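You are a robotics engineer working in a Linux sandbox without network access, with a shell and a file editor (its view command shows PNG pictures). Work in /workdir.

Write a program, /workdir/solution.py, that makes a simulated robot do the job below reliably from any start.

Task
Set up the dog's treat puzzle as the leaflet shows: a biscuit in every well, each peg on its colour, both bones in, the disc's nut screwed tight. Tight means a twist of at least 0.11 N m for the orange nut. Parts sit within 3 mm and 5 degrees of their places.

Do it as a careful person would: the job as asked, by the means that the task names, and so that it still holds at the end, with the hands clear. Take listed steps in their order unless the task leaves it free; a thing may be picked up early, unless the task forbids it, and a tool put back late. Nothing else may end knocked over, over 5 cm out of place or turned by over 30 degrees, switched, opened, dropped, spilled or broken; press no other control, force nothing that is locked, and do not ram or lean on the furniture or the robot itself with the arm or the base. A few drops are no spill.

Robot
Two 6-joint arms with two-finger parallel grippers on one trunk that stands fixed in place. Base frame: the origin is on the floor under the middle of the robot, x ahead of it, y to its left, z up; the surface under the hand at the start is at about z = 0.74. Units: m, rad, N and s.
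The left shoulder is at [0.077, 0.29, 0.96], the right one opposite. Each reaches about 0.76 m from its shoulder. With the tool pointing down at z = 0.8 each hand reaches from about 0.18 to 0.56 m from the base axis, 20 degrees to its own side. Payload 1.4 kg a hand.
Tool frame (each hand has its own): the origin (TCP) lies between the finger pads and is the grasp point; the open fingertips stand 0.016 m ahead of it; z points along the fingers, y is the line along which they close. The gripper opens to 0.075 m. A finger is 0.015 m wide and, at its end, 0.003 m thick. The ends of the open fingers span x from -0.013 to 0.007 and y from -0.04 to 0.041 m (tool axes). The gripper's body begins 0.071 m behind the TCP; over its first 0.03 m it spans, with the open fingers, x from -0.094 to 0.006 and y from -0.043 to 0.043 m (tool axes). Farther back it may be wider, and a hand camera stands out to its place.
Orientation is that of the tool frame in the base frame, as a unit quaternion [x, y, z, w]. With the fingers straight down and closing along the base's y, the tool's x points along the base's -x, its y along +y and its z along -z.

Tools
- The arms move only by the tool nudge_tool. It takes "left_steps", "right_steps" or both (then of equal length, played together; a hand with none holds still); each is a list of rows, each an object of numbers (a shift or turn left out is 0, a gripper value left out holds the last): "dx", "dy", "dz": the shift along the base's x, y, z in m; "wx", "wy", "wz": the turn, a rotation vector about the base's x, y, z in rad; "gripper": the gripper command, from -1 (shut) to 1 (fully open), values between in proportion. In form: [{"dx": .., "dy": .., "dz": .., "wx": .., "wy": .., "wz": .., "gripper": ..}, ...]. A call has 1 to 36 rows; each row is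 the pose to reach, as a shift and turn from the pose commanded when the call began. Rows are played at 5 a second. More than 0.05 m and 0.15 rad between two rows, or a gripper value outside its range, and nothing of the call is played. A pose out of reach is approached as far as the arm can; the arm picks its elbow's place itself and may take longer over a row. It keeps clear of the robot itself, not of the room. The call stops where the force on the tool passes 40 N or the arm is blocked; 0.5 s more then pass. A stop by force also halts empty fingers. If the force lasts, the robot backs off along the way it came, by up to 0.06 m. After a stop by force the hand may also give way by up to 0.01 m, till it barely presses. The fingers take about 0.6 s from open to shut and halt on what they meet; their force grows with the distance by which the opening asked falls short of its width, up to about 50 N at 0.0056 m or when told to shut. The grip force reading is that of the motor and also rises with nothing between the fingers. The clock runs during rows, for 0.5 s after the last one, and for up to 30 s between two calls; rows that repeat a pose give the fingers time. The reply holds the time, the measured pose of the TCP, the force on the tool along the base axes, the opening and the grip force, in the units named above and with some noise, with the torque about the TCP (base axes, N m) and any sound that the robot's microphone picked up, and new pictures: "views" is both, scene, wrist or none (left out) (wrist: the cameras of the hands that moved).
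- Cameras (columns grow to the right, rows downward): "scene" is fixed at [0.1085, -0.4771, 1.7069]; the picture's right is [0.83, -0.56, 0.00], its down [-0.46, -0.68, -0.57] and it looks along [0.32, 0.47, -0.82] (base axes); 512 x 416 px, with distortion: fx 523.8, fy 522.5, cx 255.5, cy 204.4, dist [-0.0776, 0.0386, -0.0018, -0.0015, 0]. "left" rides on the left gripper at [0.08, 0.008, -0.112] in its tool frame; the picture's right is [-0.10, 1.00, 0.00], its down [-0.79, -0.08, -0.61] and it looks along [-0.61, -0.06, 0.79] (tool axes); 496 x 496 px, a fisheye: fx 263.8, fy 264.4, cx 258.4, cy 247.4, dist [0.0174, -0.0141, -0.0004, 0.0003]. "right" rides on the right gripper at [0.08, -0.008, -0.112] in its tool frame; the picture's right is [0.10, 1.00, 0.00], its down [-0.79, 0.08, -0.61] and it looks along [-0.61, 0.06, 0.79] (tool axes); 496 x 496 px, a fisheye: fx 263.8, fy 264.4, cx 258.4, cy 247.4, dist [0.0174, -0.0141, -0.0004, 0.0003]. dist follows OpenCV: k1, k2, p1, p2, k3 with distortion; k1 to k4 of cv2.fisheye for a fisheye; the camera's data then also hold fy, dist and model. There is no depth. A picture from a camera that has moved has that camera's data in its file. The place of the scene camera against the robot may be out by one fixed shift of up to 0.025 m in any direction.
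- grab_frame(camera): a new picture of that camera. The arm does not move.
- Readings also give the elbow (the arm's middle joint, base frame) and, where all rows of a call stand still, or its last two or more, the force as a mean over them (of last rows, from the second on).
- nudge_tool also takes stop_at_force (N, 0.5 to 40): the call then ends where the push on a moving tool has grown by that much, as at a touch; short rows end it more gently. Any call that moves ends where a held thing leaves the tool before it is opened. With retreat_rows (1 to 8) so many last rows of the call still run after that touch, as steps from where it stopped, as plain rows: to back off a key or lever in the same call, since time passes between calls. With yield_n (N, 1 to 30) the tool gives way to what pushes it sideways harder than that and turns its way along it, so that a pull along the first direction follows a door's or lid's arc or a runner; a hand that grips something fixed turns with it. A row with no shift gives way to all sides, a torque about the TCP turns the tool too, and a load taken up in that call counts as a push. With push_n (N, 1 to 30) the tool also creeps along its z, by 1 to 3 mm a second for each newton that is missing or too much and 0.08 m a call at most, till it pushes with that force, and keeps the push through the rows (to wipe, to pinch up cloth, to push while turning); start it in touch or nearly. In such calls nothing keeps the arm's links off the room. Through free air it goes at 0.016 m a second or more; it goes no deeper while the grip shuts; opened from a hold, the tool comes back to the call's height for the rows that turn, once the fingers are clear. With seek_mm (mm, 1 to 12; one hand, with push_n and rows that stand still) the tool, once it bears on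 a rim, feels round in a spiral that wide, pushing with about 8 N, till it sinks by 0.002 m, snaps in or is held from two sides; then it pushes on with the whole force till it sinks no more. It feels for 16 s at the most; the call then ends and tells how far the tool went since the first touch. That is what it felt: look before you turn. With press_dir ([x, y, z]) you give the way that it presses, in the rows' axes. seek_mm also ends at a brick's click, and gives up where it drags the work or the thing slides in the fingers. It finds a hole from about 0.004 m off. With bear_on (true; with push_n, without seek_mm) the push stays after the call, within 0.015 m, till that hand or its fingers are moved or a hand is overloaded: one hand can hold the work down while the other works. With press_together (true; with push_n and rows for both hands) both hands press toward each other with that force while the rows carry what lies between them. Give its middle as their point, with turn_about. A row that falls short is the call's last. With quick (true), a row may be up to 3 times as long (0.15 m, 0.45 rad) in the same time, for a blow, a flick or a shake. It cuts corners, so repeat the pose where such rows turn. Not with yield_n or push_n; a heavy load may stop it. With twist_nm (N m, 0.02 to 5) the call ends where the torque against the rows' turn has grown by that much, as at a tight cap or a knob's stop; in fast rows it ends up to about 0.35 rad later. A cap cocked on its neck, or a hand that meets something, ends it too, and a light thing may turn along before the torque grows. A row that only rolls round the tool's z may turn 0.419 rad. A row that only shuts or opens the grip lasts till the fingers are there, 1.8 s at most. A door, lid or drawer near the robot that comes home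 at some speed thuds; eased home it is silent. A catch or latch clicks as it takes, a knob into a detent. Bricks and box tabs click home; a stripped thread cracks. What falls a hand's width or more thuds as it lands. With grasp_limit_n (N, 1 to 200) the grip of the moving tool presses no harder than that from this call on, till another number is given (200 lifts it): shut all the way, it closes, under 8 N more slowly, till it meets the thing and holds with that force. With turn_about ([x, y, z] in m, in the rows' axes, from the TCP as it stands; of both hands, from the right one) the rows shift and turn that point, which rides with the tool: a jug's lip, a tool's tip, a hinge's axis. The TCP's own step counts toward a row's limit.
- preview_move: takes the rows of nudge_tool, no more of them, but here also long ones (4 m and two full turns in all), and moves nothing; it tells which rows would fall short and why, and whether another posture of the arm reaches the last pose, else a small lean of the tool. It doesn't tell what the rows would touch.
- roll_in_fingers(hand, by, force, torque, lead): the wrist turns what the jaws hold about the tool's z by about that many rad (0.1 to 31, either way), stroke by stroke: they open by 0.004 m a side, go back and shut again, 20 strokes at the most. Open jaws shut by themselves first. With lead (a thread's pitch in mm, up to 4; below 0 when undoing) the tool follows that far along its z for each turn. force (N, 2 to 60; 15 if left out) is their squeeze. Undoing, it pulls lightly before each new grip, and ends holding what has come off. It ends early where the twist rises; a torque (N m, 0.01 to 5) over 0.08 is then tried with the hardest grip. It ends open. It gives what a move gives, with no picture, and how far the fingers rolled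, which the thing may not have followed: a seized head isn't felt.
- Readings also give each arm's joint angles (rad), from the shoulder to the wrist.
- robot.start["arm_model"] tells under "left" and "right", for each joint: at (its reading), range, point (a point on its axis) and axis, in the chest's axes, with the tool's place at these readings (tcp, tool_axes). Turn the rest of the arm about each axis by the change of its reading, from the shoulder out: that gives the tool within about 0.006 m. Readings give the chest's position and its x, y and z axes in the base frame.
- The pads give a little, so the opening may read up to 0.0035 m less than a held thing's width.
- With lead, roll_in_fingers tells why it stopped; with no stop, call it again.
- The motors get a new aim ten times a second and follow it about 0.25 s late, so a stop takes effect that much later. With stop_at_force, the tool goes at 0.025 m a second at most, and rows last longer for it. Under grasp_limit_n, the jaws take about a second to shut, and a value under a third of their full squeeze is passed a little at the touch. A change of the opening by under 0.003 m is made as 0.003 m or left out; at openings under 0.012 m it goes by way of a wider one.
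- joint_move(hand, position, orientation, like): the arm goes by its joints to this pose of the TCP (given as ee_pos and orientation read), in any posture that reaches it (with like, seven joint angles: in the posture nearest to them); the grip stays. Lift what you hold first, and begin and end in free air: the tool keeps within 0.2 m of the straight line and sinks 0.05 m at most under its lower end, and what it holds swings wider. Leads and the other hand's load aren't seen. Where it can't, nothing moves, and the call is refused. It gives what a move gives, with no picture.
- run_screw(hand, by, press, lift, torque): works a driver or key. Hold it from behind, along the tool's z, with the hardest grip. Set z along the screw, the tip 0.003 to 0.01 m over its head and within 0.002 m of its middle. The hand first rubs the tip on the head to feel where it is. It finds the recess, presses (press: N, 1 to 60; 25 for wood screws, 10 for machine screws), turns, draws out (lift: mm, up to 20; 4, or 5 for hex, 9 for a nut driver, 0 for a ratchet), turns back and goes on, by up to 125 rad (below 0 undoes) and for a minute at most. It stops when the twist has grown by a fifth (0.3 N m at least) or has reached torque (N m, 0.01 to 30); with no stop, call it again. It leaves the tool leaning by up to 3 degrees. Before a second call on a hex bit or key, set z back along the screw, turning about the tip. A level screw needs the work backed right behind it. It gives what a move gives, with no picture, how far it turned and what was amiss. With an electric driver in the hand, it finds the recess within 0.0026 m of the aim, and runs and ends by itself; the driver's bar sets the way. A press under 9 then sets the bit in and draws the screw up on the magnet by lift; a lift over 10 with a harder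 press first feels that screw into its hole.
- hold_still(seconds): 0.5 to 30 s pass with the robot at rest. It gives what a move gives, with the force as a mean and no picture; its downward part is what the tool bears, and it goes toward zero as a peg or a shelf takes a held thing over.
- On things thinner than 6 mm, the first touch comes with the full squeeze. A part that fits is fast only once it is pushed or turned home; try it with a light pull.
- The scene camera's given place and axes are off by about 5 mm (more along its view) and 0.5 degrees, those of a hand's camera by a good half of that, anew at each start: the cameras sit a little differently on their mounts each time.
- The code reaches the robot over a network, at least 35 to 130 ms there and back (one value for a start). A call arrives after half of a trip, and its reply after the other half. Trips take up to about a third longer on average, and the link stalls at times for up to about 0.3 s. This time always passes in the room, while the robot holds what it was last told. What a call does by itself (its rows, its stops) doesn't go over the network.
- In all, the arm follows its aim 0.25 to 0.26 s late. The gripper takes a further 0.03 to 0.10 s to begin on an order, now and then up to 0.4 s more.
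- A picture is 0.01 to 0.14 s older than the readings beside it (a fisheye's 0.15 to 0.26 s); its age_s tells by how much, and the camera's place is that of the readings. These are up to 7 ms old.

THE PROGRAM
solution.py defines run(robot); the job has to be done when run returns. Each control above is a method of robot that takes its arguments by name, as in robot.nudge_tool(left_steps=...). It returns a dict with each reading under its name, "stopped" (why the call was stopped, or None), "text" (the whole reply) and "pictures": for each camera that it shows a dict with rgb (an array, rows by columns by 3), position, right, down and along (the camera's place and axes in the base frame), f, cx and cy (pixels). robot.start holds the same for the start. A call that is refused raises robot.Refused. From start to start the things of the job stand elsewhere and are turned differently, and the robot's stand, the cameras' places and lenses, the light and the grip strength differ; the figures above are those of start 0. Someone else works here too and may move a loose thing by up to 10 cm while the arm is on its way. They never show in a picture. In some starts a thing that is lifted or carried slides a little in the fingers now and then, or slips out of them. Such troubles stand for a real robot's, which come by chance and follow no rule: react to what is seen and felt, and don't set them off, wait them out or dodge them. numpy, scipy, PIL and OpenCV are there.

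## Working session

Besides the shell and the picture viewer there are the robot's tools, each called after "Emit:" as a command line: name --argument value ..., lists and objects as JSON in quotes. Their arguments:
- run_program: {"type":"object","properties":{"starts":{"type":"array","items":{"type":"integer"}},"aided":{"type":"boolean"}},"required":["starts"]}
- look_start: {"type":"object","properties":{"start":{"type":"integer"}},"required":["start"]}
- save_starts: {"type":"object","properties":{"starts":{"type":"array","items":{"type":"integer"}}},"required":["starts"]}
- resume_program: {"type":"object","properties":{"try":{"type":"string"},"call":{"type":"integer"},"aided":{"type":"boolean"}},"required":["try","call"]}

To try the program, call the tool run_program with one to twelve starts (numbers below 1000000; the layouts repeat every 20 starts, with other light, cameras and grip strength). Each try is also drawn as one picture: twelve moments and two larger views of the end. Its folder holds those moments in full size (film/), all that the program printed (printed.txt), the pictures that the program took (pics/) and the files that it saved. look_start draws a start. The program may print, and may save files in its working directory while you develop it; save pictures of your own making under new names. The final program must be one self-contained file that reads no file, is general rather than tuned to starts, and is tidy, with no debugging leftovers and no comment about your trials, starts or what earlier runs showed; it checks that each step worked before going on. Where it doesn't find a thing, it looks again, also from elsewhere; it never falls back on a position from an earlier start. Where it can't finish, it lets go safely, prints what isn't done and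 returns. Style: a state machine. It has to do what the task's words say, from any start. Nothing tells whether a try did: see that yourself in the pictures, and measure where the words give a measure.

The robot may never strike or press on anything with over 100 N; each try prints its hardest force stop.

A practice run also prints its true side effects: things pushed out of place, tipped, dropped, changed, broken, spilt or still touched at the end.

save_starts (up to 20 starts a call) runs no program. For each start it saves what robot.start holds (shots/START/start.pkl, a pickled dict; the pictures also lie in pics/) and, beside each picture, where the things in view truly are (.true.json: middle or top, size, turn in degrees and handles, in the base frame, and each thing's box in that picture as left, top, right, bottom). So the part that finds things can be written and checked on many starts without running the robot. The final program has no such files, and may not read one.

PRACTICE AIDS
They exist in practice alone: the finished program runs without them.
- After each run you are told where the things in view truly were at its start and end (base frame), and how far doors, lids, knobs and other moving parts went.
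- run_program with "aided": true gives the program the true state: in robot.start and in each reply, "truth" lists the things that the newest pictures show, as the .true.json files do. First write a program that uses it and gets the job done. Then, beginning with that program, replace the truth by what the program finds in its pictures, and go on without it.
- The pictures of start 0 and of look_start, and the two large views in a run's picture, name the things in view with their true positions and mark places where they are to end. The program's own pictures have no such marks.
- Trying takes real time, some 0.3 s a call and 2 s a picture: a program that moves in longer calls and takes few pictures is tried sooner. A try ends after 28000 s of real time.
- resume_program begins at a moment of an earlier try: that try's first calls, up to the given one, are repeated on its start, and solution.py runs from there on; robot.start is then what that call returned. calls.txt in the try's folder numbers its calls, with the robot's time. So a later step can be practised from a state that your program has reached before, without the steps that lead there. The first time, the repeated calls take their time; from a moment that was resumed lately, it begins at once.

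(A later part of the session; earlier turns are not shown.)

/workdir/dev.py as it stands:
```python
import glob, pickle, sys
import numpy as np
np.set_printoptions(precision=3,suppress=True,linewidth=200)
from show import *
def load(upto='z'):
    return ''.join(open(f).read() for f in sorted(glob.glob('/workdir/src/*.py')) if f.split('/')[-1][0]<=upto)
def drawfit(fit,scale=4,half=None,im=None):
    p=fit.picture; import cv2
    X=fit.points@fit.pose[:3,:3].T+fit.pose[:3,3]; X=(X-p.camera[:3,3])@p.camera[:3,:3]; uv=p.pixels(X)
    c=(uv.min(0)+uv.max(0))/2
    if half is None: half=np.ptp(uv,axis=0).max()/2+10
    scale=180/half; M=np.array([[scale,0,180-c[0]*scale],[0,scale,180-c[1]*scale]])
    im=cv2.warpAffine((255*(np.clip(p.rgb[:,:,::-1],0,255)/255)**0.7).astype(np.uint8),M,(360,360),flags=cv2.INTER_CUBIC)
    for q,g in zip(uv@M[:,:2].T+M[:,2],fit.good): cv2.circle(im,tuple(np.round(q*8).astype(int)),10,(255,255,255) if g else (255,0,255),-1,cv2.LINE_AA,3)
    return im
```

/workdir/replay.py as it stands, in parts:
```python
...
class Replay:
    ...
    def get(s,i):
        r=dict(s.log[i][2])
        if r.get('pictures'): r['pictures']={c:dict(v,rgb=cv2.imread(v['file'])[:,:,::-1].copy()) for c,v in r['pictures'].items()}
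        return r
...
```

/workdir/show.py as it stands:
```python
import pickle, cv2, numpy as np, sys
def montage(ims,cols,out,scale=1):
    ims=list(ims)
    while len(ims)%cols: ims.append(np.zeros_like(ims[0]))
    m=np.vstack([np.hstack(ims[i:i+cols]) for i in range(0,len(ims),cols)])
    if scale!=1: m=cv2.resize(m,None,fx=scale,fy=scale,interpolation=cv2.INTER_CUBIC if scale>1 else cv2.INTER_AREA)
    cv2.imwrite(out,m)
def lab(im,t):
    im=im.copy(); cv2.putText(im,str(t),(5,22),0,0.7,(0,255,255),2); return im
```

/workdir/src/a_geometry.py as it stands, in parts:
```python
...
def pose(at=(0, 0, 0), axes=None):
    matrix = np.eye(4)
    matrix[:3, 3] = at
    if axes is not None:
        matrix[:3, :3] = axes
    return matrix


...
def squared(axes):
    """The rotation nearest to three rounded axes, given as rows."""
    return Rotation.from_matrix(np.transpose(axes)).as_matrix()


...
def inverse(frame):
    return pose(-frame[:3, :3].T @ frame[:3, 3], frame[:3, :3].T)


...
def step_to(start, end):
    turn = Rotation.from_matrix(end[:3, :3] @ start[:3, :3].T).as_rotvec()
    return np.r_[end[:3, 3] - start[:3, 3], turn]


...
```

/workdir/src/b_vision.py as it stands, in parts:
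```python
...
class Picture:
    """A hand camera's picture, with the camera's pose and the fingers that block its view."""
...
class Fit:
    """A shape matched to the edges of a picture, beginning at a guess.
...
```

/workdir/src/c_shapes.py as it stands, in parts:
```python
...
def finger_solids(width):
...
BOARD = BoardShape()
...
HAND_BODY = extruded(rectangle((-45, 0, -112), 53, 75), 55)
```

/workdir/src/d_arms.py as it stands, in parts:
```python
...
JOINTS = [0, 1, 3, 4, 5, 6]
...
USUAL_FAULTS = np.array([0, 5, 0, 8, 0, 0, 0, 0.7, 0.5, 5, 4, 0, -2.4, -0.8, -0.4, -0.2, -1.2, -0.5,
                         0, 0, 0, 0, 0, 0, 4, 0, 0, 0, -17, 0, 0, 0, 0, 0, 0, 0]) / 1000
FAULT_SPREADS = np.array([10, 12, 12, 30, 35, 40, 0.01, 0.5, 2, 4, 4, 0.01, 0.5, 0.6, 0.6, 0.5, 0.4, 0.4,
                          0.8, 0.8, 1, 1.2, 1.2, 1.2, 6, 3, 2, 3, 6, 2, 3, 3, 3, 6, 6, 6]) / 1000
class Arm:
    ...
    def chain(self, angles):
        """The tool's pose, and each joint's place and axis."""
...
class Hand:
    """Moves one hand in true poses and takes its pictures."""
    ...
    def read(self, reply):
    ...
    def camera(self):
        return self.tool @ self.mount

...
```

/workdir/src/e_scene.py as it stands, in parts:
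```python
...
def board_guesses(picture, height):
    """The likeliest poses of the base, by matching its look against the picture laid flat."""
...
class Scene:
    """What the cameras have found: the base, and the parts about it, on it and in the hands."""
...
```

Emit:
run_program --starts '[0,5,15]' --aided true

```text
start 0: the program ran to its end; ended at 99 s after 72 calls; force stops 0; side effects: none; picture: runs/006_start0/film.png
truly, at the start (base frame, m): treat puzzle base middle [0.53, 0.085, 0.779], turned -90.0 degrees; dog biscuit middle [0.437, -0.2, 0.757], turned -168.0 degrees; dog biscuit middle [0.449, -0.255, 0.757], turned -128.0 degrees; dog biscuit middle [0.46, -0.31, 0.757], turned -88.0 degrees; dog biscuit middle [0.49, -0.192, 0.757], turned -48.0 degrees; dog biscuit middle [0.501, -0.247, 0.757], turned -8.0 degrees; dog biscuit middle [0.513, -0.302, 0.757], turned 32.0 degrees; dog biscuit middle [0.542, -0.184, 0.757], turned 72.0 degrees; dog biscuit middle [0.554, -0.239, 0.757], turned 112.0 degrees; dog biscuit middle [0.565, -0.293, 0.757], turned 152.0 degrees; red peg middle [0.462, 0.368, 0.769], turned -168.0 degrees; yellow peg middle [0.449, 0.433, 0.769], turned -168.0 degrees; blue peg middle [0.476, 0.303, 0.769], turned -168.0 degrees; bone lid middle [0.632, -0.154, 0.76], turned -78.0 degrees; bone lid middle [0.647, -0.228, 0.76], turned -78.0 degrees; green disc middle [0.609, 0.399, 0.761], turned -138.0 degrees
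truly, at the end (base frame, m): treat puzzle base middle [0.53, 0.085, 0.779], turned -90.0 degrees; dog biscuit middle [0.437, -0.2, 0.757], turned -168.0 degrees; dog biscuit middle [0.449, -0.255, 0.757], turned -128.0 degrees; dog biscuit middle [0.46, -0.31, 0.757], turned -88.0 degrees; dog biscuit middle [0.49, -0.192, 0.757], turned -48.0 degrees; dog biscuit middle [0.501, -0.247, 0.757], turned -8.0 degrees; dog biscuit middle [0.513, -0.302, 0.757], turned 32.0 degrees; dog biscuit middle [0.542, -0.184, 0.757], turned 72.0 degrees; dog biscuit middle [0.554, -0.239, 0.757], turned 112.0 degrees; dog biscuit middle [0.565, -0.293, 0.757], turned 152.0 degrees; red peg middle [0.462, 0.368, 0.769], turned -168.0 degrees; yellow peg middle [0.449, 0.433, 0.769], turned -168.0 degrees; blue peg middle [0.476, 0.303, 0.769], turned -168.0 degrees; bone lid middle [0.632, -0.154, 0.76], turned -78.0 degrees; bone lid middle [0.647, -0.228, 0.76], turned -78.0 degrees; green disc middle [0.609, 0.399, 0.761], turned -138.0 degrees
0.1 0.7 0.8 0.6]
  view 0.96 688 innov [ 0.6  0.4 -0.4 -0.6  0.8  3.1] spread [0.1 0.1 0.1 0.7 0.7 0.6]
  view 0.82 441 innov [ 0.9  0.7  2.5  2.  -4.1  1.2] spread [0.2 0.1 0.1 0.7 0.9 0.7]
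  view 0.96 661 innov [  4.8  -1.3   3.9  -4.2 -13.7   0.1] spread [0.1 0.1 0.1 0.7 0.8 0.6]
  view 0.94 859 innov [-0.1  0.8  0.2 -1.3  2.5  2.5] spread [0.1 0.1 0.1 0.6 0.6 0.6]
  fingers 0.93 176 [-0.2   -0.036 -0.142  6.945 -4.744  2.097]
[[ -1.3  16.1  -3.   31.9   1.1  43.6]
 [  0.    0.9  -1.    7.4   3.3   0. ]
 [ -2.1  -0.9  -1.4  -0.5  -0.9  -0.7]
 [  1.3   0.4   0.1  -0.7   0.8  -0.8]
 [  4.   -0.    0.   -3.3 -17.9   0.1]
 [ -3.3  -0.4   2.7   2.6  -1.8   0.3]]
blue peg 0.92 91 [  0.7   0.4  -0.5  -4.7 -22.6  -5.6] board 339
yellow peg 1.0 99 [ -0.4   0.2   1.   11.  -45.5  13.4] board 150
red peg 0.94 94 [  0.9   0.4  -0.1  -1.3 -30.1   4.2] board 249
green disc 0.93 366 [-1.2  1.3  0.1  0.1  3.8 60.3] board 47
right found True [0.99  1.038 1.121]
  view 0.92 691 innov [-3.5 -1.2 -5.1 -5.9 16.1 -1.5] spread [0.2 0.2 0.1 0.7 0.9 0.6]
  fingers 0.85 151 [-1.46   1.428  4.499 -4.315 -0.542 -2.713]
  view 0.98 291 innov [-1.4 -1.4 -1.6 -1.2  2.  -1.9] spread [0.1 0.2 0.2 1.4 1.6 1. ]
  view 0.9 808 innov [-0.5 -2.  -2.  -7.7  5.5 -2.4] spread [0.1 0.1 0.1 0.6 0.7 0.6]
  view 0.27 183 innov [ 2.4  1.2 -5.7 17.7 -4.4 -0.7] spread [0.8 0.8 1.  2.2 2.2 1.8]
  view 0.84 408 innov [-1.3 -0.9 -4.7 -3.8  5.4  0.1] spread [0.2 0.1 0.2 0.8 0.9 0.7]
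  view 0.06 40 innov [  2.    0.8   0.8  13.6 -10.3 -14.6] spread [0.7 0.7 0.8 1.8 2.2 1.7]
  view 0.94 847 innov [ 1.1  1.   1.5  2.4 -0.4  0.4] spread [0.1 0.1 0.1 0.5 0.6 0.5]
  fingers 0.9 159 [-0.122  0.112  0.192 -1.64  -3.549 -2.049]
[[ -3.8  12.6   8.8  47.6 -19.4 -11.4]
 [  0.    0.6  -1.8   4.6   5.   -0. ]
 [ -2.7  -0.2  -1.8   0.5  -0.7  -0.4]
 [  0.3   0.3   1.    1.1   0.7   0.2]
 [  4.1   0.    0.   -4.2 -23.5  -0.2]
 [  2.2  -1.5  -4.4   2.7  -1.4   0.8]]
dog biscuit 0.99 67 [  2.7  -0.2  -4.1 -28.8  28.  -24.5] board 135
dog biscuit 0.96 66 [ 2.  -0.9 -3.  -3.5 28.5 58.4] board 72
dog biscuit 0.97 68 [  2.   -1.   -1.8 -20.8  23.3  16.7] board 111
dog biscuit 0.15 11 [-1.6 -3.1  0.9 -5.8 -2.  21.6] board 39
dog biscuit 1.0 73 [ 4.9 -2.  -0.1 -9.6 19.4 17.3] board 37
bone lid 0.42 66 [ 5.9  1.1 -6.9 27.6 34.4 22.1] board 20
bone lid 0.27 49 [-11.5  -5.7   7.  -44.6  -1.  -26.1] board 36
[[ 1.     0.003  0.     0.523]
 [-0.003  1.     0.     0.087]
 [ 0.     0.     1.     0.782]
 [ 0.     0.     0.     1.   ]]

start 5: the program crashed; ended at 39 s after 31 calls; force stops 1, the hardest at 40 N; side effects: none; picture: runs/006_start5/film.png
truly, at the start (base frame, m): treat puzzle base middle [0.53, 0.085, 0.779], turned -90.0 degrees; dog biscuit middle [0.44, -0.196, 0.757], turned -167.0 degrees; dog biscuit middle [0.453, -0.25, 0.757], turned -127.0 degrees; dog biscuit middle [0.466, -0.305, 0.757], turned -87.0 degrees; dog biscuit middle [0.492, -0.186, 0.757], turned -47.0 degrees; dog biscuit middle [0.505, -0.241, 0.757], turned -7.0 degrees; dog biscuit middle [0.518, -0.295, 0.757], turned 33.0 degrees; dog biscuit middle [0.544, -0.177, 0.757], turned 73.0 degrees; dog biscuit middle [0.557, -0.231, 0.757], turned 113.0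 degrees; dog biscuit middle [0.57, -0.286, 0.757], turned 153.0 degrees; red peg middle [0.462, 0.368, 0.769], turned -168.0 degrees; yellow peg middle [0.449, 0.433, 0.769], turned -168.0 degrees; blue peg middle [0.476, 0.303, 0.769], turned -168.0 degrees; bone lid middle [0.634, -0.145, 0.76], turned -77.0 degrees; bone lid middle [0.651, -0.218, 0.76], turned -77.0 degrees; green disc middle [0.609, 0.399, 0.761], turned -138.0 degrees
truly, at the end (base frame, m): treat puzzle base middle [0.53, 0.085, 0.779], turned -90.0 degrees; dog biscuit middle [0.44, -0.196, 0.757], turned -167.0 degrees; dog biscuit middle [0.453, -0.25, 0.757], turned -127.0 degrees; dog biscuit middle [0.466, -0.305, 0.757], turned -87.0 degrees; dog biscuit middle [0.492, -0.186, 0.757], turned -47.0 degrees; dog biscuit middle [0.505, -0.241, 0.757], turned -7.0 degrees; dog biscuit middle [0.518, -0.295, 0.757], turned 33.0 degrees; dog biscuit middle [0.544, -0.177, 0.757], turned 73.0 degrees; dog biscuit middle [0.557, -0.231, 0.757], turned 113.0 degrees; dog biscuit middle [0.57, -0.286, 0.757], turned 153.0 degrees; red peg middle [0.462, 0.368, 0.769], turned -168.0 degrees; yellow peg middle [0.449, 0.433, 0.769], turned -168.0 degrees; blue peg middle [0.476, 0.303, 0.769], turned -168.0 degrees; bone lid middle [0.634, -0.145, 0.76], turned -77.0 degrees; bone lid middle [0.651, -0.218, 0.76], turned -77.0 degrees; green disc middle [0.609, 0.399, 0.761], turned -138.0 degrees
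left found True [1.031 1.072 1.092]
  view 0.94 768 innov [ 0.2  3.2  1.2  7.5 -8.5  0.5] spread [0.2 0.2 0.1 0.8 0.8 0.6]
  fingers 0.86 160 [ 5.169 -0.254 -1.875 10.118 -2.366  2.271]
  view 0.96 391 innov [0.1 2.7 0.2 6.5 1.6 1.6] spread [0.1 0.1 0.2 1.2 1.4 0.7]
  view 0.08 69 innov [ -4.8  -0.8   6.  -17.7   4.    2.2] spread [1.2 1.  1.  3.  3.4 2.2]
  view 0.96 717 innov [ 4.6 -2.9  3.   2.5  4.5  1.3] spread [0.1 0.1 0.1 0.8 0.9 0.6]
  view 0.16 97 innov [-7.4  5.   0.7 15.6 82.6  2.9] spread [1.  0.9 1.6 2.2 2.7 1.9]
  view 0.11 79 innov [  1.5  -3.9  -1.7 -34.3  15.3   8.6] spread [0.8 0.7 0.8 1.8 2.4 1.7]
  view 0.13 126 innov [ -1.8  -0.7   1.    2.7  29.2 -26.5] spread [0.8 0.7 0.7 2.  2.3 2. ]
  fingers 0.92 172 [-0.437  0.222 -0.411  8.136 -5.331  5.479]
[[  0.8  26.7 -36.7 131.  -12.4  36.7]
 [  0.    1.5  -3.9  11.4   4.   -0. ]
 [ -2.9  -0.9   0.6  -0.8  -1.3  -0.5]
 [ -0.    0.    0.   -0.    0.   -0. ]
 [  4.   -0.    0.    1.  -19.   -0. ]
 [ -2.7  -0.8   3.8  -5.4  -4.4  -2.6]]
blue peg 0.94 91 [  1.2   1.4  -3.   -7.1 -29.7  -2.4] board 326
yellow peg 1.0 99 [ -0.1   1.8  -0.7  15.3 -52.9  -4.1] board 141
red peg 0.97 94 [  0.8   2.9  -2.1   7.4 -29.7 -17.2] board 256
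green disc 0.04 15 [  1.7  -0.8   0.4   1.8  30.  -75.5] board 6
Traceback (most recent call last):
  File "solution.py", line 931, in run
    try: _run(Tap())
         ~~~~^^^^^^^
  File "solution.py", line 905, in run
    hand.go(raised(hand.tool,0.05)); park(hand)
    ~~~~~~~^^^^^^^^^^^^^^^^^^^^^^^^
  File "solution.py", line 704, in go
    raise Stopped(reason)
<run_path>.Stopped: stopped in row 5 (left hand): the force on the tool passed its limit at 40 N (the readings are from after the stop); the commanded pose is now the measured one

start 15: the program crashed; ended at 39 s after 31 calls; force stops 1, the hardest at 40 N; side effects: none; picture: runs/006_start15/film.png
truly, at the start (base frame, m): treat puzzle base middle [0.53, 0.085, 0.779], turned -90.0 degrees; dog biscuit middle [0.44, -0.203, 0.757], turned -166.0 degrees; dog biscuit middle [0.453, -0.257, 0.757], turned -126.0 degrees; dog biscuit middle [0.466, -0.312, 0.757], turned -86.0 degrees; dog biscuit middle [0.493, -0.193, 0.757], turned -46.0 degrees; dog biscuit middle [0.506, -0.248, 0.757], turned -6.0 degrees; dog biscuit middle [0.519, -0.302, 0.757], turned 34.0 degrees; dog biscuit middle [0.545, -0.184, 0.757], turned 74.0 degrees; dog biscuit middle [0.558, -0.238, 0.757], turned 114.0 degrees; dog biscuit middle [0.571, -0.293, 0.757], turned 154.0 degrees; red peg middle [0.463, 0.382, 0.769], turned -170.0 degrees; yellow peg middle [0.452, 0.448, 0.769], turned -170.0 degrees; blue peg middle [0.474, 0.317, 0.769], turned -170.0 degrees; bone lid middle [0.634, -0.152, 0.76], turned -76.0 degrees; bone lid middle [0.651, -0.225, 0.76], turned -76.0 degrees; green disc middle [0.611, 0.408, 0.761], turned -140.0 degrees
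truly, at the end (base frame, m): treat puzzle base middle [0.53, 0.085, 0.779], turned -90.0 degrees; dog biscuit middle [0.44, -0.203, 0.757], turned -166.0 degrees; dog biscuit middle [0.453, -0.257, 0.757], turned -126.0 degrees; dog biscuit middle [0.466, -0.312, 0.757], turned -86.0 degrees; dog biscuit middle [0.493, -0.193, 0.757], turned -46.0 degrees; dog biscuit middle [0.506, -0.248, 0.757], turned -6.0 degrees; dog biscuit middle [0.519, -0.302, 0.757], turned 34.0 degrees; dog biscuit middle [0.545, -0.184, 0.757], turned 74.0 degrees; dog biscuit middle [0.558, -0.238, 0.757], turned 114.0 degrees; dog biscuit middle [0.571, -0.293, 0.757], turned 154.0 degrees; red peg middle [0.463, 0.382, 0.769], turned -170.0 degrees; yellow peg middle [0.452, 0.448, 0.769], turned -170.0 degrees; blue peg middle [0.474, 0.317, 0.769], turned -170.0 degrees; bone lid middle [0.634, -0.152, 0.76], turned -76.0 degrees; bone lid middle [0.651, -0.225, 0.76], turned -76.0 degrees; green disc middle [0.609, 0.408, 0.761], turned -140.0 degrees
left found True [0.878 0.923 0.94 ]
  view 0.93 754 innov [-2.4  0.2  1.5 -3.4  1.1 -0.2] spread [0.1 0.1 0.1 0.7 0.8 0.6]
  fingers 0.88 160 [ 5.182 -0.992  1.244  7.371 -3.034  2.539]
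  view 0.96 374 innov [ 0.8  1.2  0.   1.  -2.2 -0.5] spread [0.1 0.1 0.2 1.4 1.5 0.7]
  view 0.06 50 innov [  4.4   3.6  -5.4  23.3 -18.9  22.8] spread [1.2 1.  1.  3.  3.5 2.2]
  view 0.97 723 innov [-3.5  1.6 -9.  19.5 32.4  0.7] spread [0.2 0.2 0.1 0.8 0.9 0.6]
  view 0.2 110 innov [ 0.7  2.7 -3.6 40.7 93.9 14.7] spread [0.9 0.8 1.6 2.3 2.9 1.9]
  view 0.04 26 innov [ -1.7  -0.2  -2.8  20.1 -28.8  -4.9] spread [0.9 0.7 0.9 1.7 2.5 1.7]
  view 0.12 109 innov [ -1.1   0.2   0.6 -20.9  16.8  -2.7] spread [0.8 0.7 0.7 2.  2.3 2. ]
  fingers 0.94 168 [-0.36   0.011  0.059 11.812 -6.312  2.989]
[[ -7.9  10.3 -16.3 153.9  46.4  -8.4]
 [  0.   -0.7  -1.9   5.7   4.   -0. ]
 [ -2.7   3.6  -0.2  -0.7  -1.3  -0.5]
 [ -0.   -0.   -0.   -0.    0.   -0. ]
 [  4.   -0.    0.   -5.4  -9.5   0.3]
 [ -1.2   1.1   0.4   3.7  -2.4   2.2]]
blue peg 0.93 88 [  0.9   1.1  -2.    3.  -32.1  26.9] board 331
yellow peg 1.0 94 [  0.1   0.1  -1.8  11.8 -40.7   6.6] board 119
red peg 0.98 94 [ -0.3   2.5  -1.7   3.8 -28.2  19.5] board 252
green disc 0.04 16 [-4.3 -2.  10.4 46.  -5.2 31.7] board 0
Traceback (most recent call last):
  File "solution.py", line 931, in run
    try: _run(Tap())
         ~~~~^^^^^^^
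  File "solution.py", line 905, in run
    hand.go(raised(hand.tool,0.05)); park(hand)
    ~~~~~~~^^^^^^^^^^^^^^^^^^^^^^^^
  File "solution.py", line 704, in go
    raise Stopped(reason)
<run_path>.Stopped: stopped in row 5 (left hand): the force on the tool passed its limit at 40 N (the readings are from after the stop); the commanded pose is now the measured one
```

View /workdir/runs/006_start5/film.png

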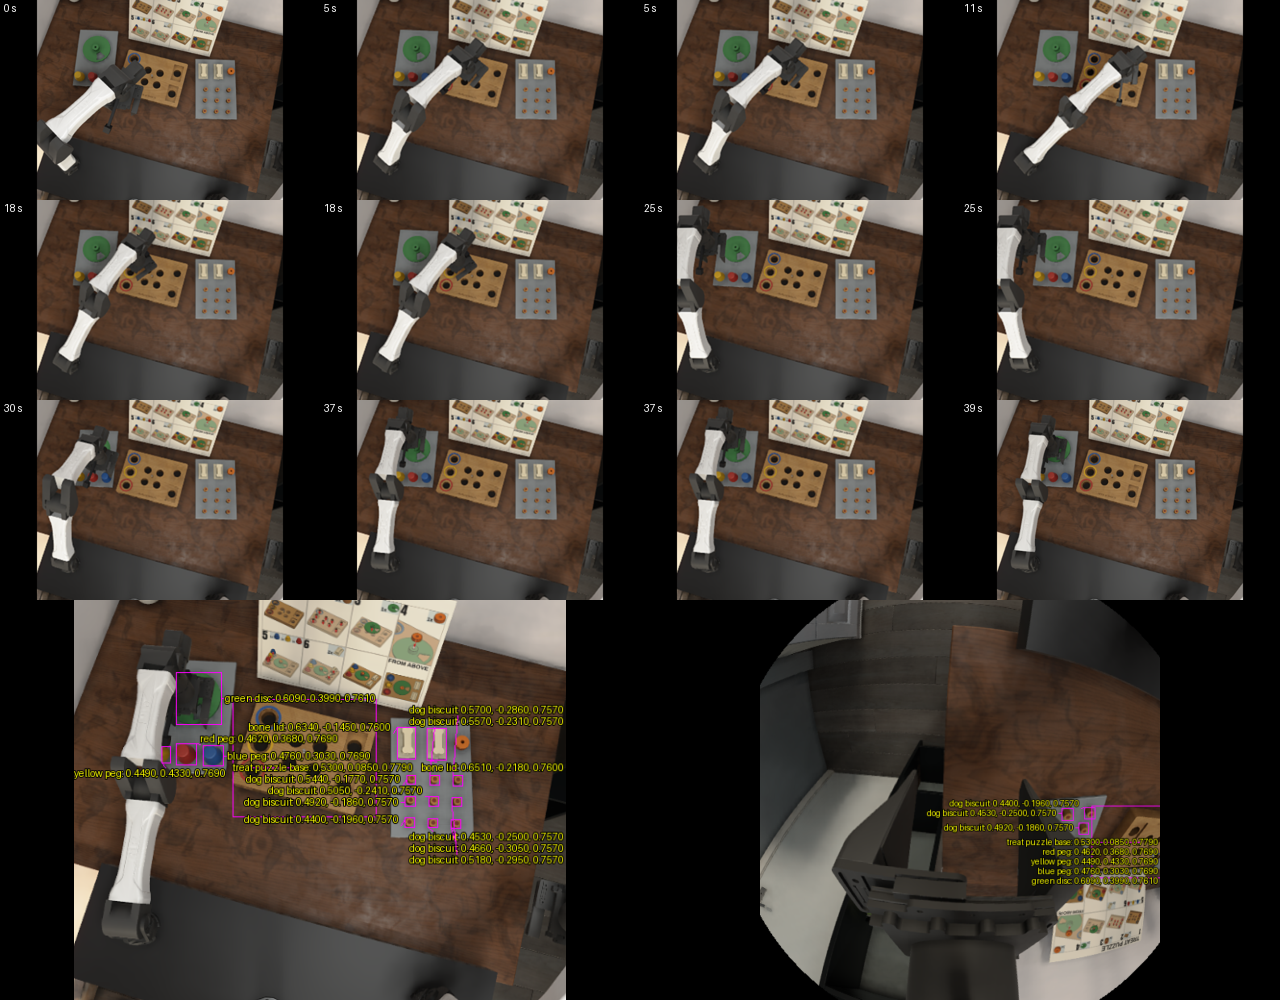

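```bash
cd /workdir && cat > lg.py <<'EOF'
import pickle,sys,numpy as np
np.set_printoptions(precision=3,suppress=True,linewidth=220)
log=pickle.load(open(f'/workdir/runs/{sys.argv[1]}/log.pkl','rb'))
a,b=(int(sys.argv[2]),int(sys.argv[3])) if len(sys.argv)>3 else (0,len(log))
h='left'
for i,(n,kw,r) in enumerate(log):
    for k in kw:
        if k.endswith('_steps'): h=k[:-6]
    if kw.get('hand'): h=kw['hand']
    if not a<=i<b: continue
    if n=='grab_frame': print(i,'pic',kw['camera']); continue
    if 'refused' in r: print(i,n,r); continue
    rows=kw.get(h+'_steps') or [{}]
    e=rows[-1]; g=[x['gripper'] for x in rows if 'gripper' in x]
    print(i,f"{r['time']:.1f}",n[:5],h[0],len(rows),np.round([1000*e.get(k,0) for k in('dx','dy','dz')],1),'g'+str(np.round(g,2)) if g else '',{k:v for k,v in kw.items() if not k.endswith('_steps')} or '','pos',np.round(np.array(r[h+'_ee_pos'])*1000,1),'F',r.get(h+'_mean force',r[h+'_ft_force']),'Tz',r[h+'_torque'][2],'w',r[h+'_width'],r[h+'_grasp_force'],('q',r[h+'_joint angles']) if len(sys.argv)>4 else '',(r['stopped'] or '')[:90])
EOF
python3 lg.py 006_start5 0 40 q | grep -v pic
```

```text
0 0.0 start l 1 [0 0 0]   pos [312.7 123.3 994.1] F [-0.1, -0.3, 0.2] Tz 0.02 w 0.0749 0.1 ('q', [0.532, 0.255, 0.0, 1.478, 1.379, 1.562, 0.531]) 
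1 2.0 nudge l 7 [106.6 -14.8 -45.1]   pos [420.4 106.2 950.4] F [-1.2, 0.7, -1.4] Tz -0.03 w 0.0749 0.0 ('q', [0.49, 0.693, 0.0, 1.0, 1.391, 1.566, 0.007]) 
3 5.0 nudge l 6 [ 68.5 -20.3 -63.5]   pos [487.1  86.6 887.4] F [4.4, -2.4, 0.1] Tz -0.01 w 0.0749 0.0 ('q', [0.463, 0.768, 0.0, 1.119, 0.981, 1.573, 0.003]) 
5 7.4 nudge l 8 [  4.2 108.1  -8.9]   pos [489.8 193.7 873.7] F [2.8, -0.9, -0.5] Tz 0.02 w 0.0749 0.1 ('q', [0.311, 0.757, 0.0, 1.197, 1.093, 1.573, -0.75]) 
7 10.7 nudge l 13 [  19.3 -197.6    2.7]   pos [513.   -0.3 886.7] F [-7.3, 4.8, -2.0] Tz -0.05 w 0.0749 0.0 ('q', [0.586, 1.084, 0.0, 0.548, 1.204, 1.747, 0.73]) 
9 13.0 nudge l 8 [-40.8  17.4  66.8]   pos [481.5  11.9 945.6] F [-2.1, 1.6, -1.8] Tz 0.01 w 0.0749 0.1 ('q', [0.6, 0.955, 0.0, 0.555, 1.312, 1.611, 0.14]) 
11 15.3 nudge l 8 [-79.2 115.6 -91. ]   pos [397.2 130.8 860.7] F [2.0, -1.2, 1.8] Tz 0.05 w 0.0749 0.1 ('q', [0.473, 0.251, 0.0, 2.059, 0.36, 1.58, -0.031]) 
13 17.5 nudge l 7 [138.9  22.5   7.3]   pos [532.4 152.  870.7] F [-9.0, 1.9, -1.9] Tz 0.0 w 0.0749 0.0 ('q', [0.33, 0.99, 0.0, 0.782, 1.19, 1.555, -0.36]) 
15 19.4 nudge l 6 [ -25.3 -102.    -4.8]   pos [509.1  51.9 860.9] F [3.7, -1.2, 0.0] Tz -0.03 w 0.0749 0.1 ('q', [0.506, 0.742, 0.0, 1.309, 0.621, 1.566, -0.04]) 
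17 22.0 nudge l 9 [-13.7 173.9  55.9]   pos [489.9 225.2 913.9] F [-5.9, 0.1, -0.9] Tz 0.0 w 0.0749 0.0 ('q', [0.178, 0.756, 0.0, 1.033, 1.241, 1.578, -0.037]) 
19 24.5 nudge l 9 [ -8.7 197.6  -2.5]   pos [482.5 421.1 913.2] F [-2.0, -1.0, -0.6] Tz -0.03 w 0.0749 0.1 ('q', [-0.267, 0.773, 0.0, 1.005, 1.251, 1.588, -0.047]) 
21 27.0 nudge l 9 [-89.  170.9  -1.9]   pos [392.8 594.4 910.4] F [-0.7, -1.1, -0.3] Tz -0.01 w 0.0749 0.0 ('q', [-0.71, 0.787, 0.0, 0.993, 1.241, 1.595, -0.051]) 
23 30.3 nudge l 13 [  82.6 -291.6  -77.3]   pos [475.4 303.6 832.6] F [-1.9, 0.8, 0.1] Tz 0.02 w 0.0749 0.1 ('q', [0.0, 0.724, 0.0, 1.415, 0.895, 1.583, -0.04]) 
25 32.5 nudge l 7 [-27.4 136.6   1.4]   pos [448.7 439.5 831.7] F [-0.7, 0.0, 0.2] Tz -0.01 w 0.0749 0.2 ('q', [-0.332, 0.71, 0.0, 1.443, 0.876, 1.587, -0.054]) 
27 34.2 nudge l 5 [ 15.2 -68.4  -0.1]   pos [462.  372.1 832.2] F [2.7, 1.3, -0.4] Tz 0.01 w 0.0749 0.1 ('q', [-0.168, 0.698, 0.0, 1.464, 0.873, 1.585, -0.042]) 
29 36.5 nudge l 8 [151.   28.5  -8. ]   pos [619.5 400.1 835.2] F [-9.5, -1.2, -0.5] Tz 0.0 w 0.0749 0.0 ('q', [-0.169, 1.173, 0.0, 0.592, 0.977, 1.585, -0.044]) 
31 38.9 nudge l 5 [-2.2 -1.  62.1]   pos [599.4 397.3 825.8] F [-7.6, -1.6, -1.9] Tz 0.01 w 0.0749 0.1 ('q', [-0.171, 1.21, 0.0, 0.545, 1.087, 1.585, -0.045]) stopped in row 5 (left hand): the force on the tool passed its limit at 40 N (the readings
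```

```bash
cd /workdir && cat > t2.py <<'EOF'
from dev import *
from replay import *
exec(load('e'))
from scipy.optimize import least_squares
run=sys.argv[1]; R=Replay(run)
sc=Scene(); H={s:Hand(R,s,sc.calibration) for s in('left','right')}
obs=[]
for i in range(1,len(R.log)):
    n,kw,_=R.log[i]; r=R.get(i)
    if n=='nudge_tool':
        h=H['left' if 'left_steps' in kw else 'right']; h.read(r)
    elif n=='grab_frame':
        d=r['pictures'][h.side]
        cam=pose(d['position'],squared([d['right'],d['down'],d['along']]))
        late=step_to(h.reading@h.nominal_mount,cam)*1000
        fingers=[(h.mount,solid) for solid in (*finger_solids(h.width),HAND_BODY)]
        p=Picture(d,h.camera,1.0,fingers)
        k=sum(o[0] is h for o in obs)
        if k>=8: continue
        fits=[Fit(p,BOARD,g,[.02,.02,.02,.1,.1,.1],(14,10,6,3,2)) for g in board_guesses(p,0.778)[:3]]
        f=max(fits,key=lambda f:f.count)
        print(i,h.side,'late',late.round(1),round(f.share,2),f.count,d.get('age_s'),h.slack.round(1))
        if f.share>0.7: obs.append((h,h.angles,h.torques,h.slack,inverse(p.camera)@f.pose,f.information))
pickle.dump([(o[0].side,)+o[1:] for o in obs],open(f'tmp/obs_{run}.pkl','wb'))
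cal=sc.calibration; prior=np.r_[USUAL_FAULTS,USUAL_FAULTS,0.53,0.085,0.778,0]; sp=np.r_[FAULT_SPREADS,FAULT_SPREADS,1,1,1,1]
def misses(v):
    cal.values=v.copy(); out=[]
    for h,a,t,s,seen,info in obs:
        h.angles,h.torques,h.slack=a,t,s
        out.append(step_to(cal.board,h.camera@seen))
    return np.array(out)
def res(v): return np.r_[(misses(v)/[5e-4,5e-4,5e-4,2e-3,2e-3,2e-3]).ravel(),(v-prior)/sp]
v=least_squares(res,prior,x_scale=np.minimum(sp,0.02)).x
print((misses(v)*1000).round(1)); print((v[:72]*1000).round(1).reshape(12,6),v[72:])
EOF
python3 t2.py 006_start5; python3 t2.py 006_start0
```

```text
2 left late [ 0.3 -0.   0.1 -1.7 -0.4  2. ] 0.93 506 0.229 [-1.  1. -1.  1.  1. -1.]
4 left late [ 0.6  0.3 -0.1 -2.4  0.5  3.2] 0.94 767 0.24 [-1.  1.  1. -1.  1. -1.]
6 left late [ 1.   0.1  0.2 -2.5 -1.7  1.1] 0.96 388 0.23 [-1. -1.  1.  1.  1. -1.]
8 left late [-0.4 -0.2  0.2 -0.5  1.9  1.1] 0.24 187 0.251 [ 1.  1. -1.  1.  1.  1.]
10 left late [ 0.3 -0.3 -0.4 -1.4  0.5  0.8] 0.95 713 0.225 [ 1. -1.  1.  1. -1. -1.]
12 left late [-0.6  0.2 -0.2 -0.9  1.7  0.7] 0.89 615 0.245 [-1. -1.  1. -1. -1. -1.]
14 left late [ 0.   0.  -0.2  0.3  5.5  1.5] 0.09 64 0.239 [-1.  1. -1.  1. -1. -1.]
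16 left late [ 0.4  0.  -0.1 -1.   0.9  1.1] 0.93 853 0.236 [ 1. -1.  1. -1.  1.  1.]
18 left late [ 0.4 -0.  -0.1 -0.7  0.1  0.9] 0.91 582 0.22 [-1.  1. -1.  1.  1.  1.]
20 left late [-0.6  0.3  0.3 -1.2  1.4  1.6] 0.94 264 0.24 [-1.  1. -1.  1.  1. -1.]
[[ -3.4   0.3   3.4   0.3  -5.6  -1.8]
 [  3.5  -4.3  -1.6   0.7  -8.2  -1.9]
 [  1.3   1.3   4.9  -0.4   2.7  -1.2]
 [  0.5  -0.6  -2.    2.7  -7.5   2.7]
 [ -8.3   1.9  -2.4  10.9  17.3   2.7]
 [  5.7  -4.3  -2.4   0.5  -5.7   3.5]
 [  0.2   1.1  -0.3   0.4   2.4  -1.6]
 [  0.5   4.7   0.5 -10.7   5.8  -2.4]]
[[  -2.9  -60.1 -157.6  211.6    9.8   42.6]
 [   0.    12.8    1.5  -14.6    4.6   -0. ]
 [  -3.3    4.1   -1.2   -0.3   -1.5   -0.5]
 [  -0.    -0.3   -1.1    0.3    0.     0. ]
 [   4.     0.    -0.   -10.   -28.8    0.1]
 [  -1.5   -4.6    9.     7.9  -13.3    1.3]
 [   0.     5.     0.     8.    -0.    -0. ]
 [   0.     0.7    0.5    5.     4.     0. ]
 [  -2.4   -0.8   -0.4   -0.2   -1.2   -0.5]
 [  -0.     0.     0.    -0.     0.     0. ]
 [   4.    -0.     0.    -0.   -17.    -0. ]
 [  -0.    -0.     0.    -0.    -0.     0. ]] [ 0.516  0.077  0.791 -0.001]
2 left late [-0.5 -0.1 -0.2 -2.1 -1.1  1.9] 0.94 555 0.179 [-1.   1.  -1.   1.   0.6 -1. ]
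4 left late [-0.6  0.1 -0.3 -1.9 -0.7  1.4] 0.95 773 0.182 [-1.  1.  1. -1.  1. -1.]
6 left late [-1.1  0.5 -0.3 -2.7 -0.2  2.1] 0.95 405 0.183 [-1.  1.  1.  1.  1. -1.]
8 left late [-0.3  0.4 -1.3  1.8  2.2  2.5] 0.94 814 0.175 [ 1.  1. -1.  1.  1.  1.]
10 left late [-0.6  0.5 -0.1 -1.  -0.8  1.1] 0.96 688 0.185 [ 1. -1.  1.  1. -1. -1.]
12 left late [-1.   0.4 -0.2 -1.9  0.8  1. ] 0.81 453 0.17 [-1. -1.  1. -1. -1. -1.]
14 left late [-1.9  0.7 -2.   3.1 10.4  1.9] 0.94 668 0.167 [-1.  1. -1.  1. -1. -1.]
16 left late [-1.1 -1.1 -0.4 -1.1 -1.2 -1.4] 0.95 862 0.187 [ 1. -1.  1. -1.  1.  1.]
34 right late [-0.5  0.1 -0.5 -3.2  4.5 -0.5] 0.95 594 0.221 [ 1.  1. -1.  1. -1.  1.]
36 right late [-0.3  0.   0.2 -1.2  0.8  0.7] 0.91 688 0.214 [-1.  1.  1. -1.  1. -0.]
38 right late [-0.5  0.3  0.1 -1.7  2.5  0.9] 0.97 303 0.222 [-1.  1.  1.  1. -1. -1.]
40 right late [ 0.1 -0.4  0.6 -1.   0.9  1.8] 0.88 794 0.217 [ 1.  1. -1. -1.  1.  1.]
42 right late [-0.2  0.5  0.4 -0.6  0.4  0.2] 0.95 687 0.232 [-1. -1. -1.  1. -1. -1.]
44 right late [-0.4  0.3  0.2 -0.5  0.6 -0. ] 0.84 422 0.23 [-1. -1.  1. -1. -1. -1.]
46 right late [-0.5 -0.   3.5  2.5 -3.7  1. ] 0.18 130 0.214 [-1.  1. -1.  1. -1. -1.]
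48 right late [-0.2  0.1  0.3 -0.7  1.4  1.4] 0.94 842 0.223 [ 1. -1.  1. -1.  1.  1.]
50 right late [ 0.3 -0.3  0.1 -1.2  1.6 -1.7] 0.96 248 0.211 [-1. -1.  1.  1.  1. -1.]
[[-1.2 -0.3 -0.8 -1.1  3.6 -2.4]
 [ 0.1 -0.  -0.7 -0.4  0.2  0.2]
 [-1.1  0.3 -0.6  1.7  3.3 -2.2]
 [-0.5 -0.6 -0.   2.7 -1.  -1.4]
 [-0.1  0.4 -0.5 -1.2  0.5  1.6]
 [ 0.7 -0.4  1.   3.6 -1.7  3.2]
 [ 2.2 -0.2  1.6 -2.3 -7.7 -1. ]
 [-0.2  0.7  0.1 -0.3  1.6  2.7]
 [-1.6 -1.2  1.9 -0.2 -1.9  0.2]
 [-0.3  0.8  0.7  2.6  1.4 -0.2]
 [ 0.5 -1.3  0.2 -1.4 -1.4 -2.4]
 [-0.8 -1.7 -2.7 -5.6  1.2  1.1]
 [ 1.7  2.5  4.9  8.2 -5.6  1.1]
 [ 1.1  0.4 -1.5 -1.1  3.3 -0.5]
 [-0.6  0.1 -2.  -1.2  5.9 -0.2]
 [-0.1  0.5 -1.5 -1.2 -1.4  0.3]]
[[ -0.1  10.1  -4.6  37.7  10.7  37.5]
 [  0.    1.   -2.4  13.6   3.7  -0. ]
 [ -1.9  -1.4  -2.4  -0.6  -0.9  -0.6]
 [ -0.    0.   -0.    0.    0.    0. ]
 [  1.4   3.1   0.9  -5.8 -10.2  -0. ]
 [ -3.3  -1.3  -1.7   7.4  -4.5  -0.3]
 [ -3.    3.7   9.6  46.9 -10.6  -3.6]
 [  0.    1.8  -4.2  24.4   4.4   0. ]
 [ -2.3  -3.   -5.    3.1  -0.5  -0.2]
 [ -0.   -0.    0.1   0.1  -0.   -0. ]
 [  6.6  -3.1  -0.9  -1.6 -27.6  -0.1]
 [  1.3   0.1  -5.5  -5.8  -1.8  -0.2]] [ 0.525  0.085  0.786 -0.007]
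```

```bash
cd /workdir && ls runs/006_start5/pics/*left.png | head -12 && python3 -c "
from show import *
import glob
f=sorted(glob.glob('runs/006_start5/pics/*left.png'))
montage([lab(cv2.imread(x),x[-12:]) for x in [f[2],f[4],f[6],f[7]]],2,'tmp/m.png',1)
import pickle
log=pickle.load(open('runs/006_start5/log.pkl','rb'))
print(log[8][2].keys()); print(log[8][2]['text']); print(log[7][2]['text'])
"
```

```text
runs/006_start5/pics/000_left.png
runs/006_start5/pics/002_left.png
runs/006_start5/pics/004_left.png
runs/006_start5/pics/007_left.png
runs/006_start5/pics/010_left.png
runs/006_start5/pics/012_left.png
runs/006_start5/pics/014_left.png
runs/006_start5/pics/017_left.png
runs/006_start5/pics/019_left.png
runs/006_start5/pics/021_left.png
runs/006_start5/pics/024_left.png
runs/006_start5/pics/026_left.png
dict_keys(['stopped', 'text', 'taken', 'truth', 'pictures'])
taken
time: 10.7
left_ee_pos: [0.513, -0.0003, 0.8867]
left_orientation: [-0.084, 0.981, -0.024, 0.173]
left_ft_force: [-7.3, 4.8, -2.0]
left_torque: [-0.04, -0.05, -0.05]
left_width: 0.0749
left_grasp_force: 0.0
left_joint angles: [0.586, 1.084, 0.0, 0.548, 1.204, 1.747, 0.73]
left_elbow: [0.271, 0.16, 1.083]
right_ee_pos: [0.2609, -0.4652, 0.9687]
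right_orientation: [0.003, 1.0, -0.009, -0.002]
right_ft_force: [0.1, 0.3, 0.3]
right_torque: [0.02, -0.04, 0.01]
right_width: 0.0749
right_grasp_force: 0.0
right_joint angles: [-0.585, 0.084, 0.0, 1.784, 1.267, 1.588, -0.579]
right_elbow: [0.0948, -0.323, 1.223]
left joints allow a turn about the tool's z of: [0.175, -1.222]
chest position: [-0.0001, -0.0001, 0.96]
chest axes: [[1.0, 0.0, 0.0], [0.0, 1.0, 0.0], [0.0, 0.0, 1.0]]
```

View /workdir/tmp/m.png

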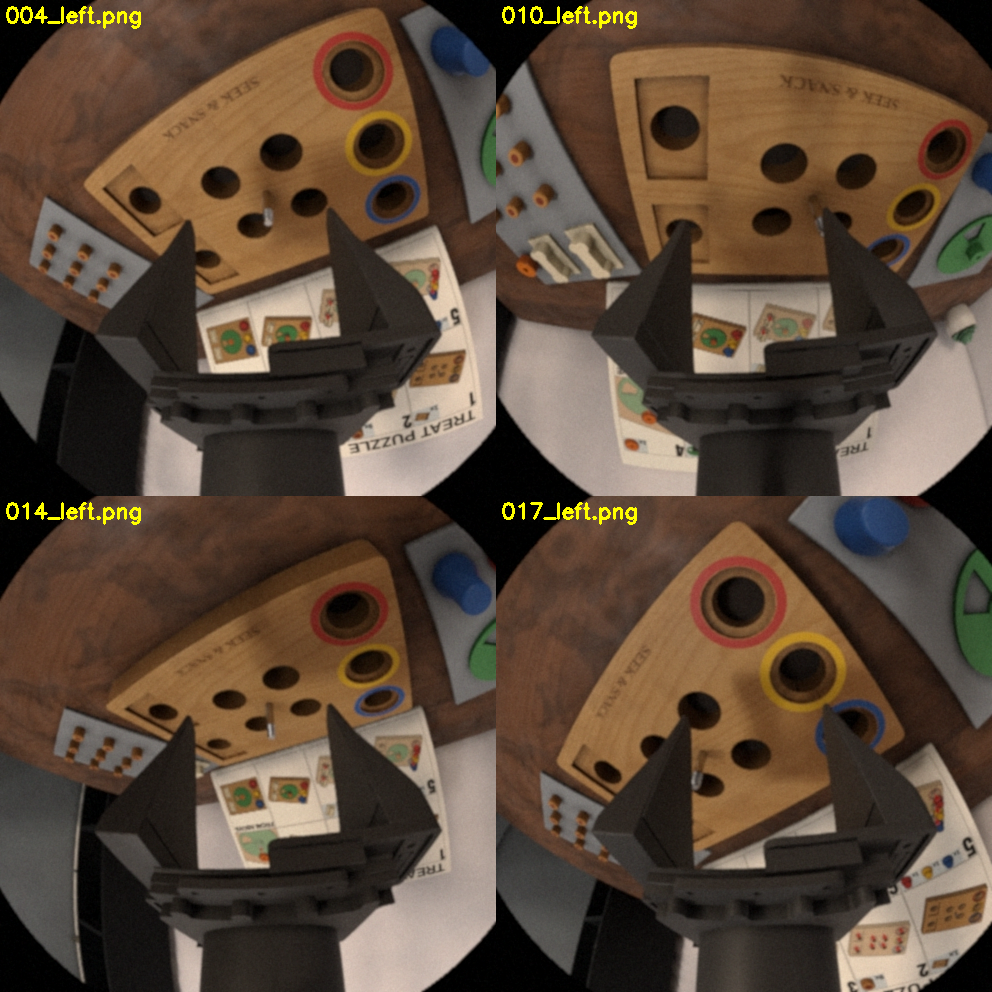

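```bash
cd /workdir && cat > t3.py <<'EOF'
from dev import *
from replay import *
exec(load('e'))
for run in sys.argv[1:]:
  R=Replay(run)
  sc=Scene(); H={s:Hand(R,s,sc.calibration) for s in('left','right')}
  def ee(r,s): return pose(r[s+'_ee_pos'],Rotation.from_quat(r[s+'_orientation']).as_matrix())
  def cam(d): return pose(d['position'],squared([d['right'],d['down'],d['along']]))
  M={s:inverse(ee(R.start,s))@cam(R.start['pictures'][s]) for s in H}
  print(len(glob.glob(f'runs/{run}/pics/*.png')),sum(len(r.get('pictures') or {}) for _,_,r in R.log))
  for i in range(1,min(20,len(R.log))):
    n,kw,r=R.log[i]
    if n=='nudge_tool':
        h=H['left' if 'left_steps' in kw else 'right']; h.read(r); last=r
    elif n=='grab_frame':
        d=r['pictures'][h.side]
        raw=h.arm.chain(np.array(last[h.side+'_joint angles'])[JOINTS])[0]
        print(i,'cam-ee',(step_to(ee(last,h.side)@M[h.side],cam(d))*1000).round(1),'ee-fk',(step_to(raw,ee(last,h.side))*1000).round(1),'ee-reading',(step_to(h.reading,ee(last,h.side))*1000).round(1))
print({k:v for k,v in d.items()})
EOF
python3 t3.py 006_start5 006_start0
```

```text
18 18
2 cam-ee [ 0.6  0.3  0.2 -1.2  0.  -3.1] ee-fk [ 0.1 -0.2 -0.  -1.6 -0.9  2.4] ee-reading [ 0.  -0.  -0.  -1.2 -0.4  2.6]
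4 cam-ee [ 0.8  0.6 -0.1 -1.4  0.1 -1.2] ee-fk [-0.1 -0.2 -0.2 -1.3  0.4  1.4] ee-reading [ 0.  -0.  -0.  -1.2  0.2  1.8]
6 cam-ee [ 1.2  0.2  0.2 -2.2 -1.9 -2.2] ee-fk [ 0.2  0.1 -0.1 -0.8  0.4  1. ] ee-reading [ 0.   0.  -0.  -0.8  0.7  0.8]
8 cam-ee [-0.5 -0.   0.1 -0.3  0.8 -0.6] ee-fk [ 0.3  0.1 -0.3 -0.1  0.4 -0.4] ee-reading [ 0.  -0.  -0.  -0.1  0.6 -0.9]
10 cam-ee [ 0.3 -0.4 -0.3 -0.1  0.4  0.2] ee-fk [-0.1 -0.2  0.2 -1.7 -0.4 -2.3] ee-reading [-0.  -0.   0.  -1.4 -0.2 -2. ]
12 cam-ee [-0.5  0.4 -0.2  0.1  1.1 -2. ] ee-fk [ 0.4  0.1 -0.3 -0.5  0.1  0.7] ee-reading [ 0.1 -0.  -0.1 -0.7  0.2  0.2]
14 cam-ee [ 0.2  0.3 -0.3 -1.   5.1 -1.4] ee-fk [-0.2  0.4 -0.   1.4  1.2  1. ] ee-reading [-0.   0.   0.   0.9  0.4  0.4]
16 cam-ee [ 0.5  0.2 -0.2 -1.3  0.2 -1. ] ee-fk [ 0.1 -0.2  0.4 -0.  -0.4 -0.7] ee-reading [-0.  -0.   0.   0.5  0.4 -0.4]
18 cam-ee [ 0.4  0.3 -0.1 -2.   0.  -2. ] ee-fk [ 0.  -0.2 -0.1  0.6 -0.2 -0. ] ee-reading [ 0.  -0.  -0.   0.8 -0.1  0.3]
37 37
2 cam-ee [-0.2 -0.1 -0.1  0.4 -0.7 -2.1] ee-fk [ 0.1  0.2  0.5 -1.7 -2.2  2.1] ee-reading [-0.   0.   0.  -1.3 -1.2  1.7]
4 cam-ee [-0.7  0.1 -0.4  0.  -3.  -1.2] ee-fk [-0.3  0.1 -0.   0.1  2.4  0.6] ee-reading [-0.   0.   0.  -0.4  1.4  0.6]
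6 cam-ee [-1.4  0.6 -0.4 -2.9 -4.2 -0.5] ee-fk [ 0.3 -0.6  0.   0.1  1.5 -0.7] ee-reading [ 0.  -0.  -0.   0.9  2.7  0.4]
8 cam-ee [-0.1  0.6 -1.1  2.8  3.9 -0. ] ee-fk [-0.5 -0.3  0.1  1.2 -0.7 -0.2] ee-reading [-0.   0.   0.   1.  -1.5  0.8]
10 cam-ee [-0.7  0.4 -0.2 -0.5 -3.   0.6] ee-fk [-0.   0.3 -0.   1.6  1.6 -1. ] ee-reading [-0.   0.   0.   1.2  1.2 -1.4]
12 cam-ee [-1.   0.4 -0.4 -1.3 -0.9 -0.6] ee-fk [ 0.  -0.3  0.6  0.4 -0.4 -0.7] ee-reading [-0.  -0.   0.   1.1  0.7 -0.1]
14 cam-ee [-1.8  0.8 -2.   3.9 10.  -0.8] ee-fk [-0.   0.1  0.3  0.4 -0.7  0.7] ee-reading [-0.   0.   0.   0.4 -0.6  0.6]
16 cam-ee [-1.1 -1.2 -0.4  1.2 -2.6 -2.3] ee-fk [ 0.4 -0.3  0.8 -1.7 -1.8 -0.9] ee-reading [ 0.  -0.   0.  -0.6  0.2 -0.7]
18 cam-ee [-0.1  0.4 -0.1 -0.5 -1.9 -2.1] ee-fk [ 0.3 -0.1  0.   0.5 -0.7  0.6] ee-reading [ 0.  -0.  -0.   0.7  0.4  0.7]
{'position': array([0.399, 0.251, 1.028]), 'right': array([0.315, 0.949, 0.   ]), 'down': array([ 0.726, -0.241,  0.644]), 'along': array([ 0.611, -0.203, -0.765]), 'f': 263.8, 'cx': 258.4, 'cy': 247.4, 'fy': 264.4, 'dist': array([ 0.017, -0.014, -0.   ,  0.   ]), 'model': 'fisheye', 'age_s': 0.171, 'file': '/workdir/runs/006_start0/pics/022_left.png'}
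```

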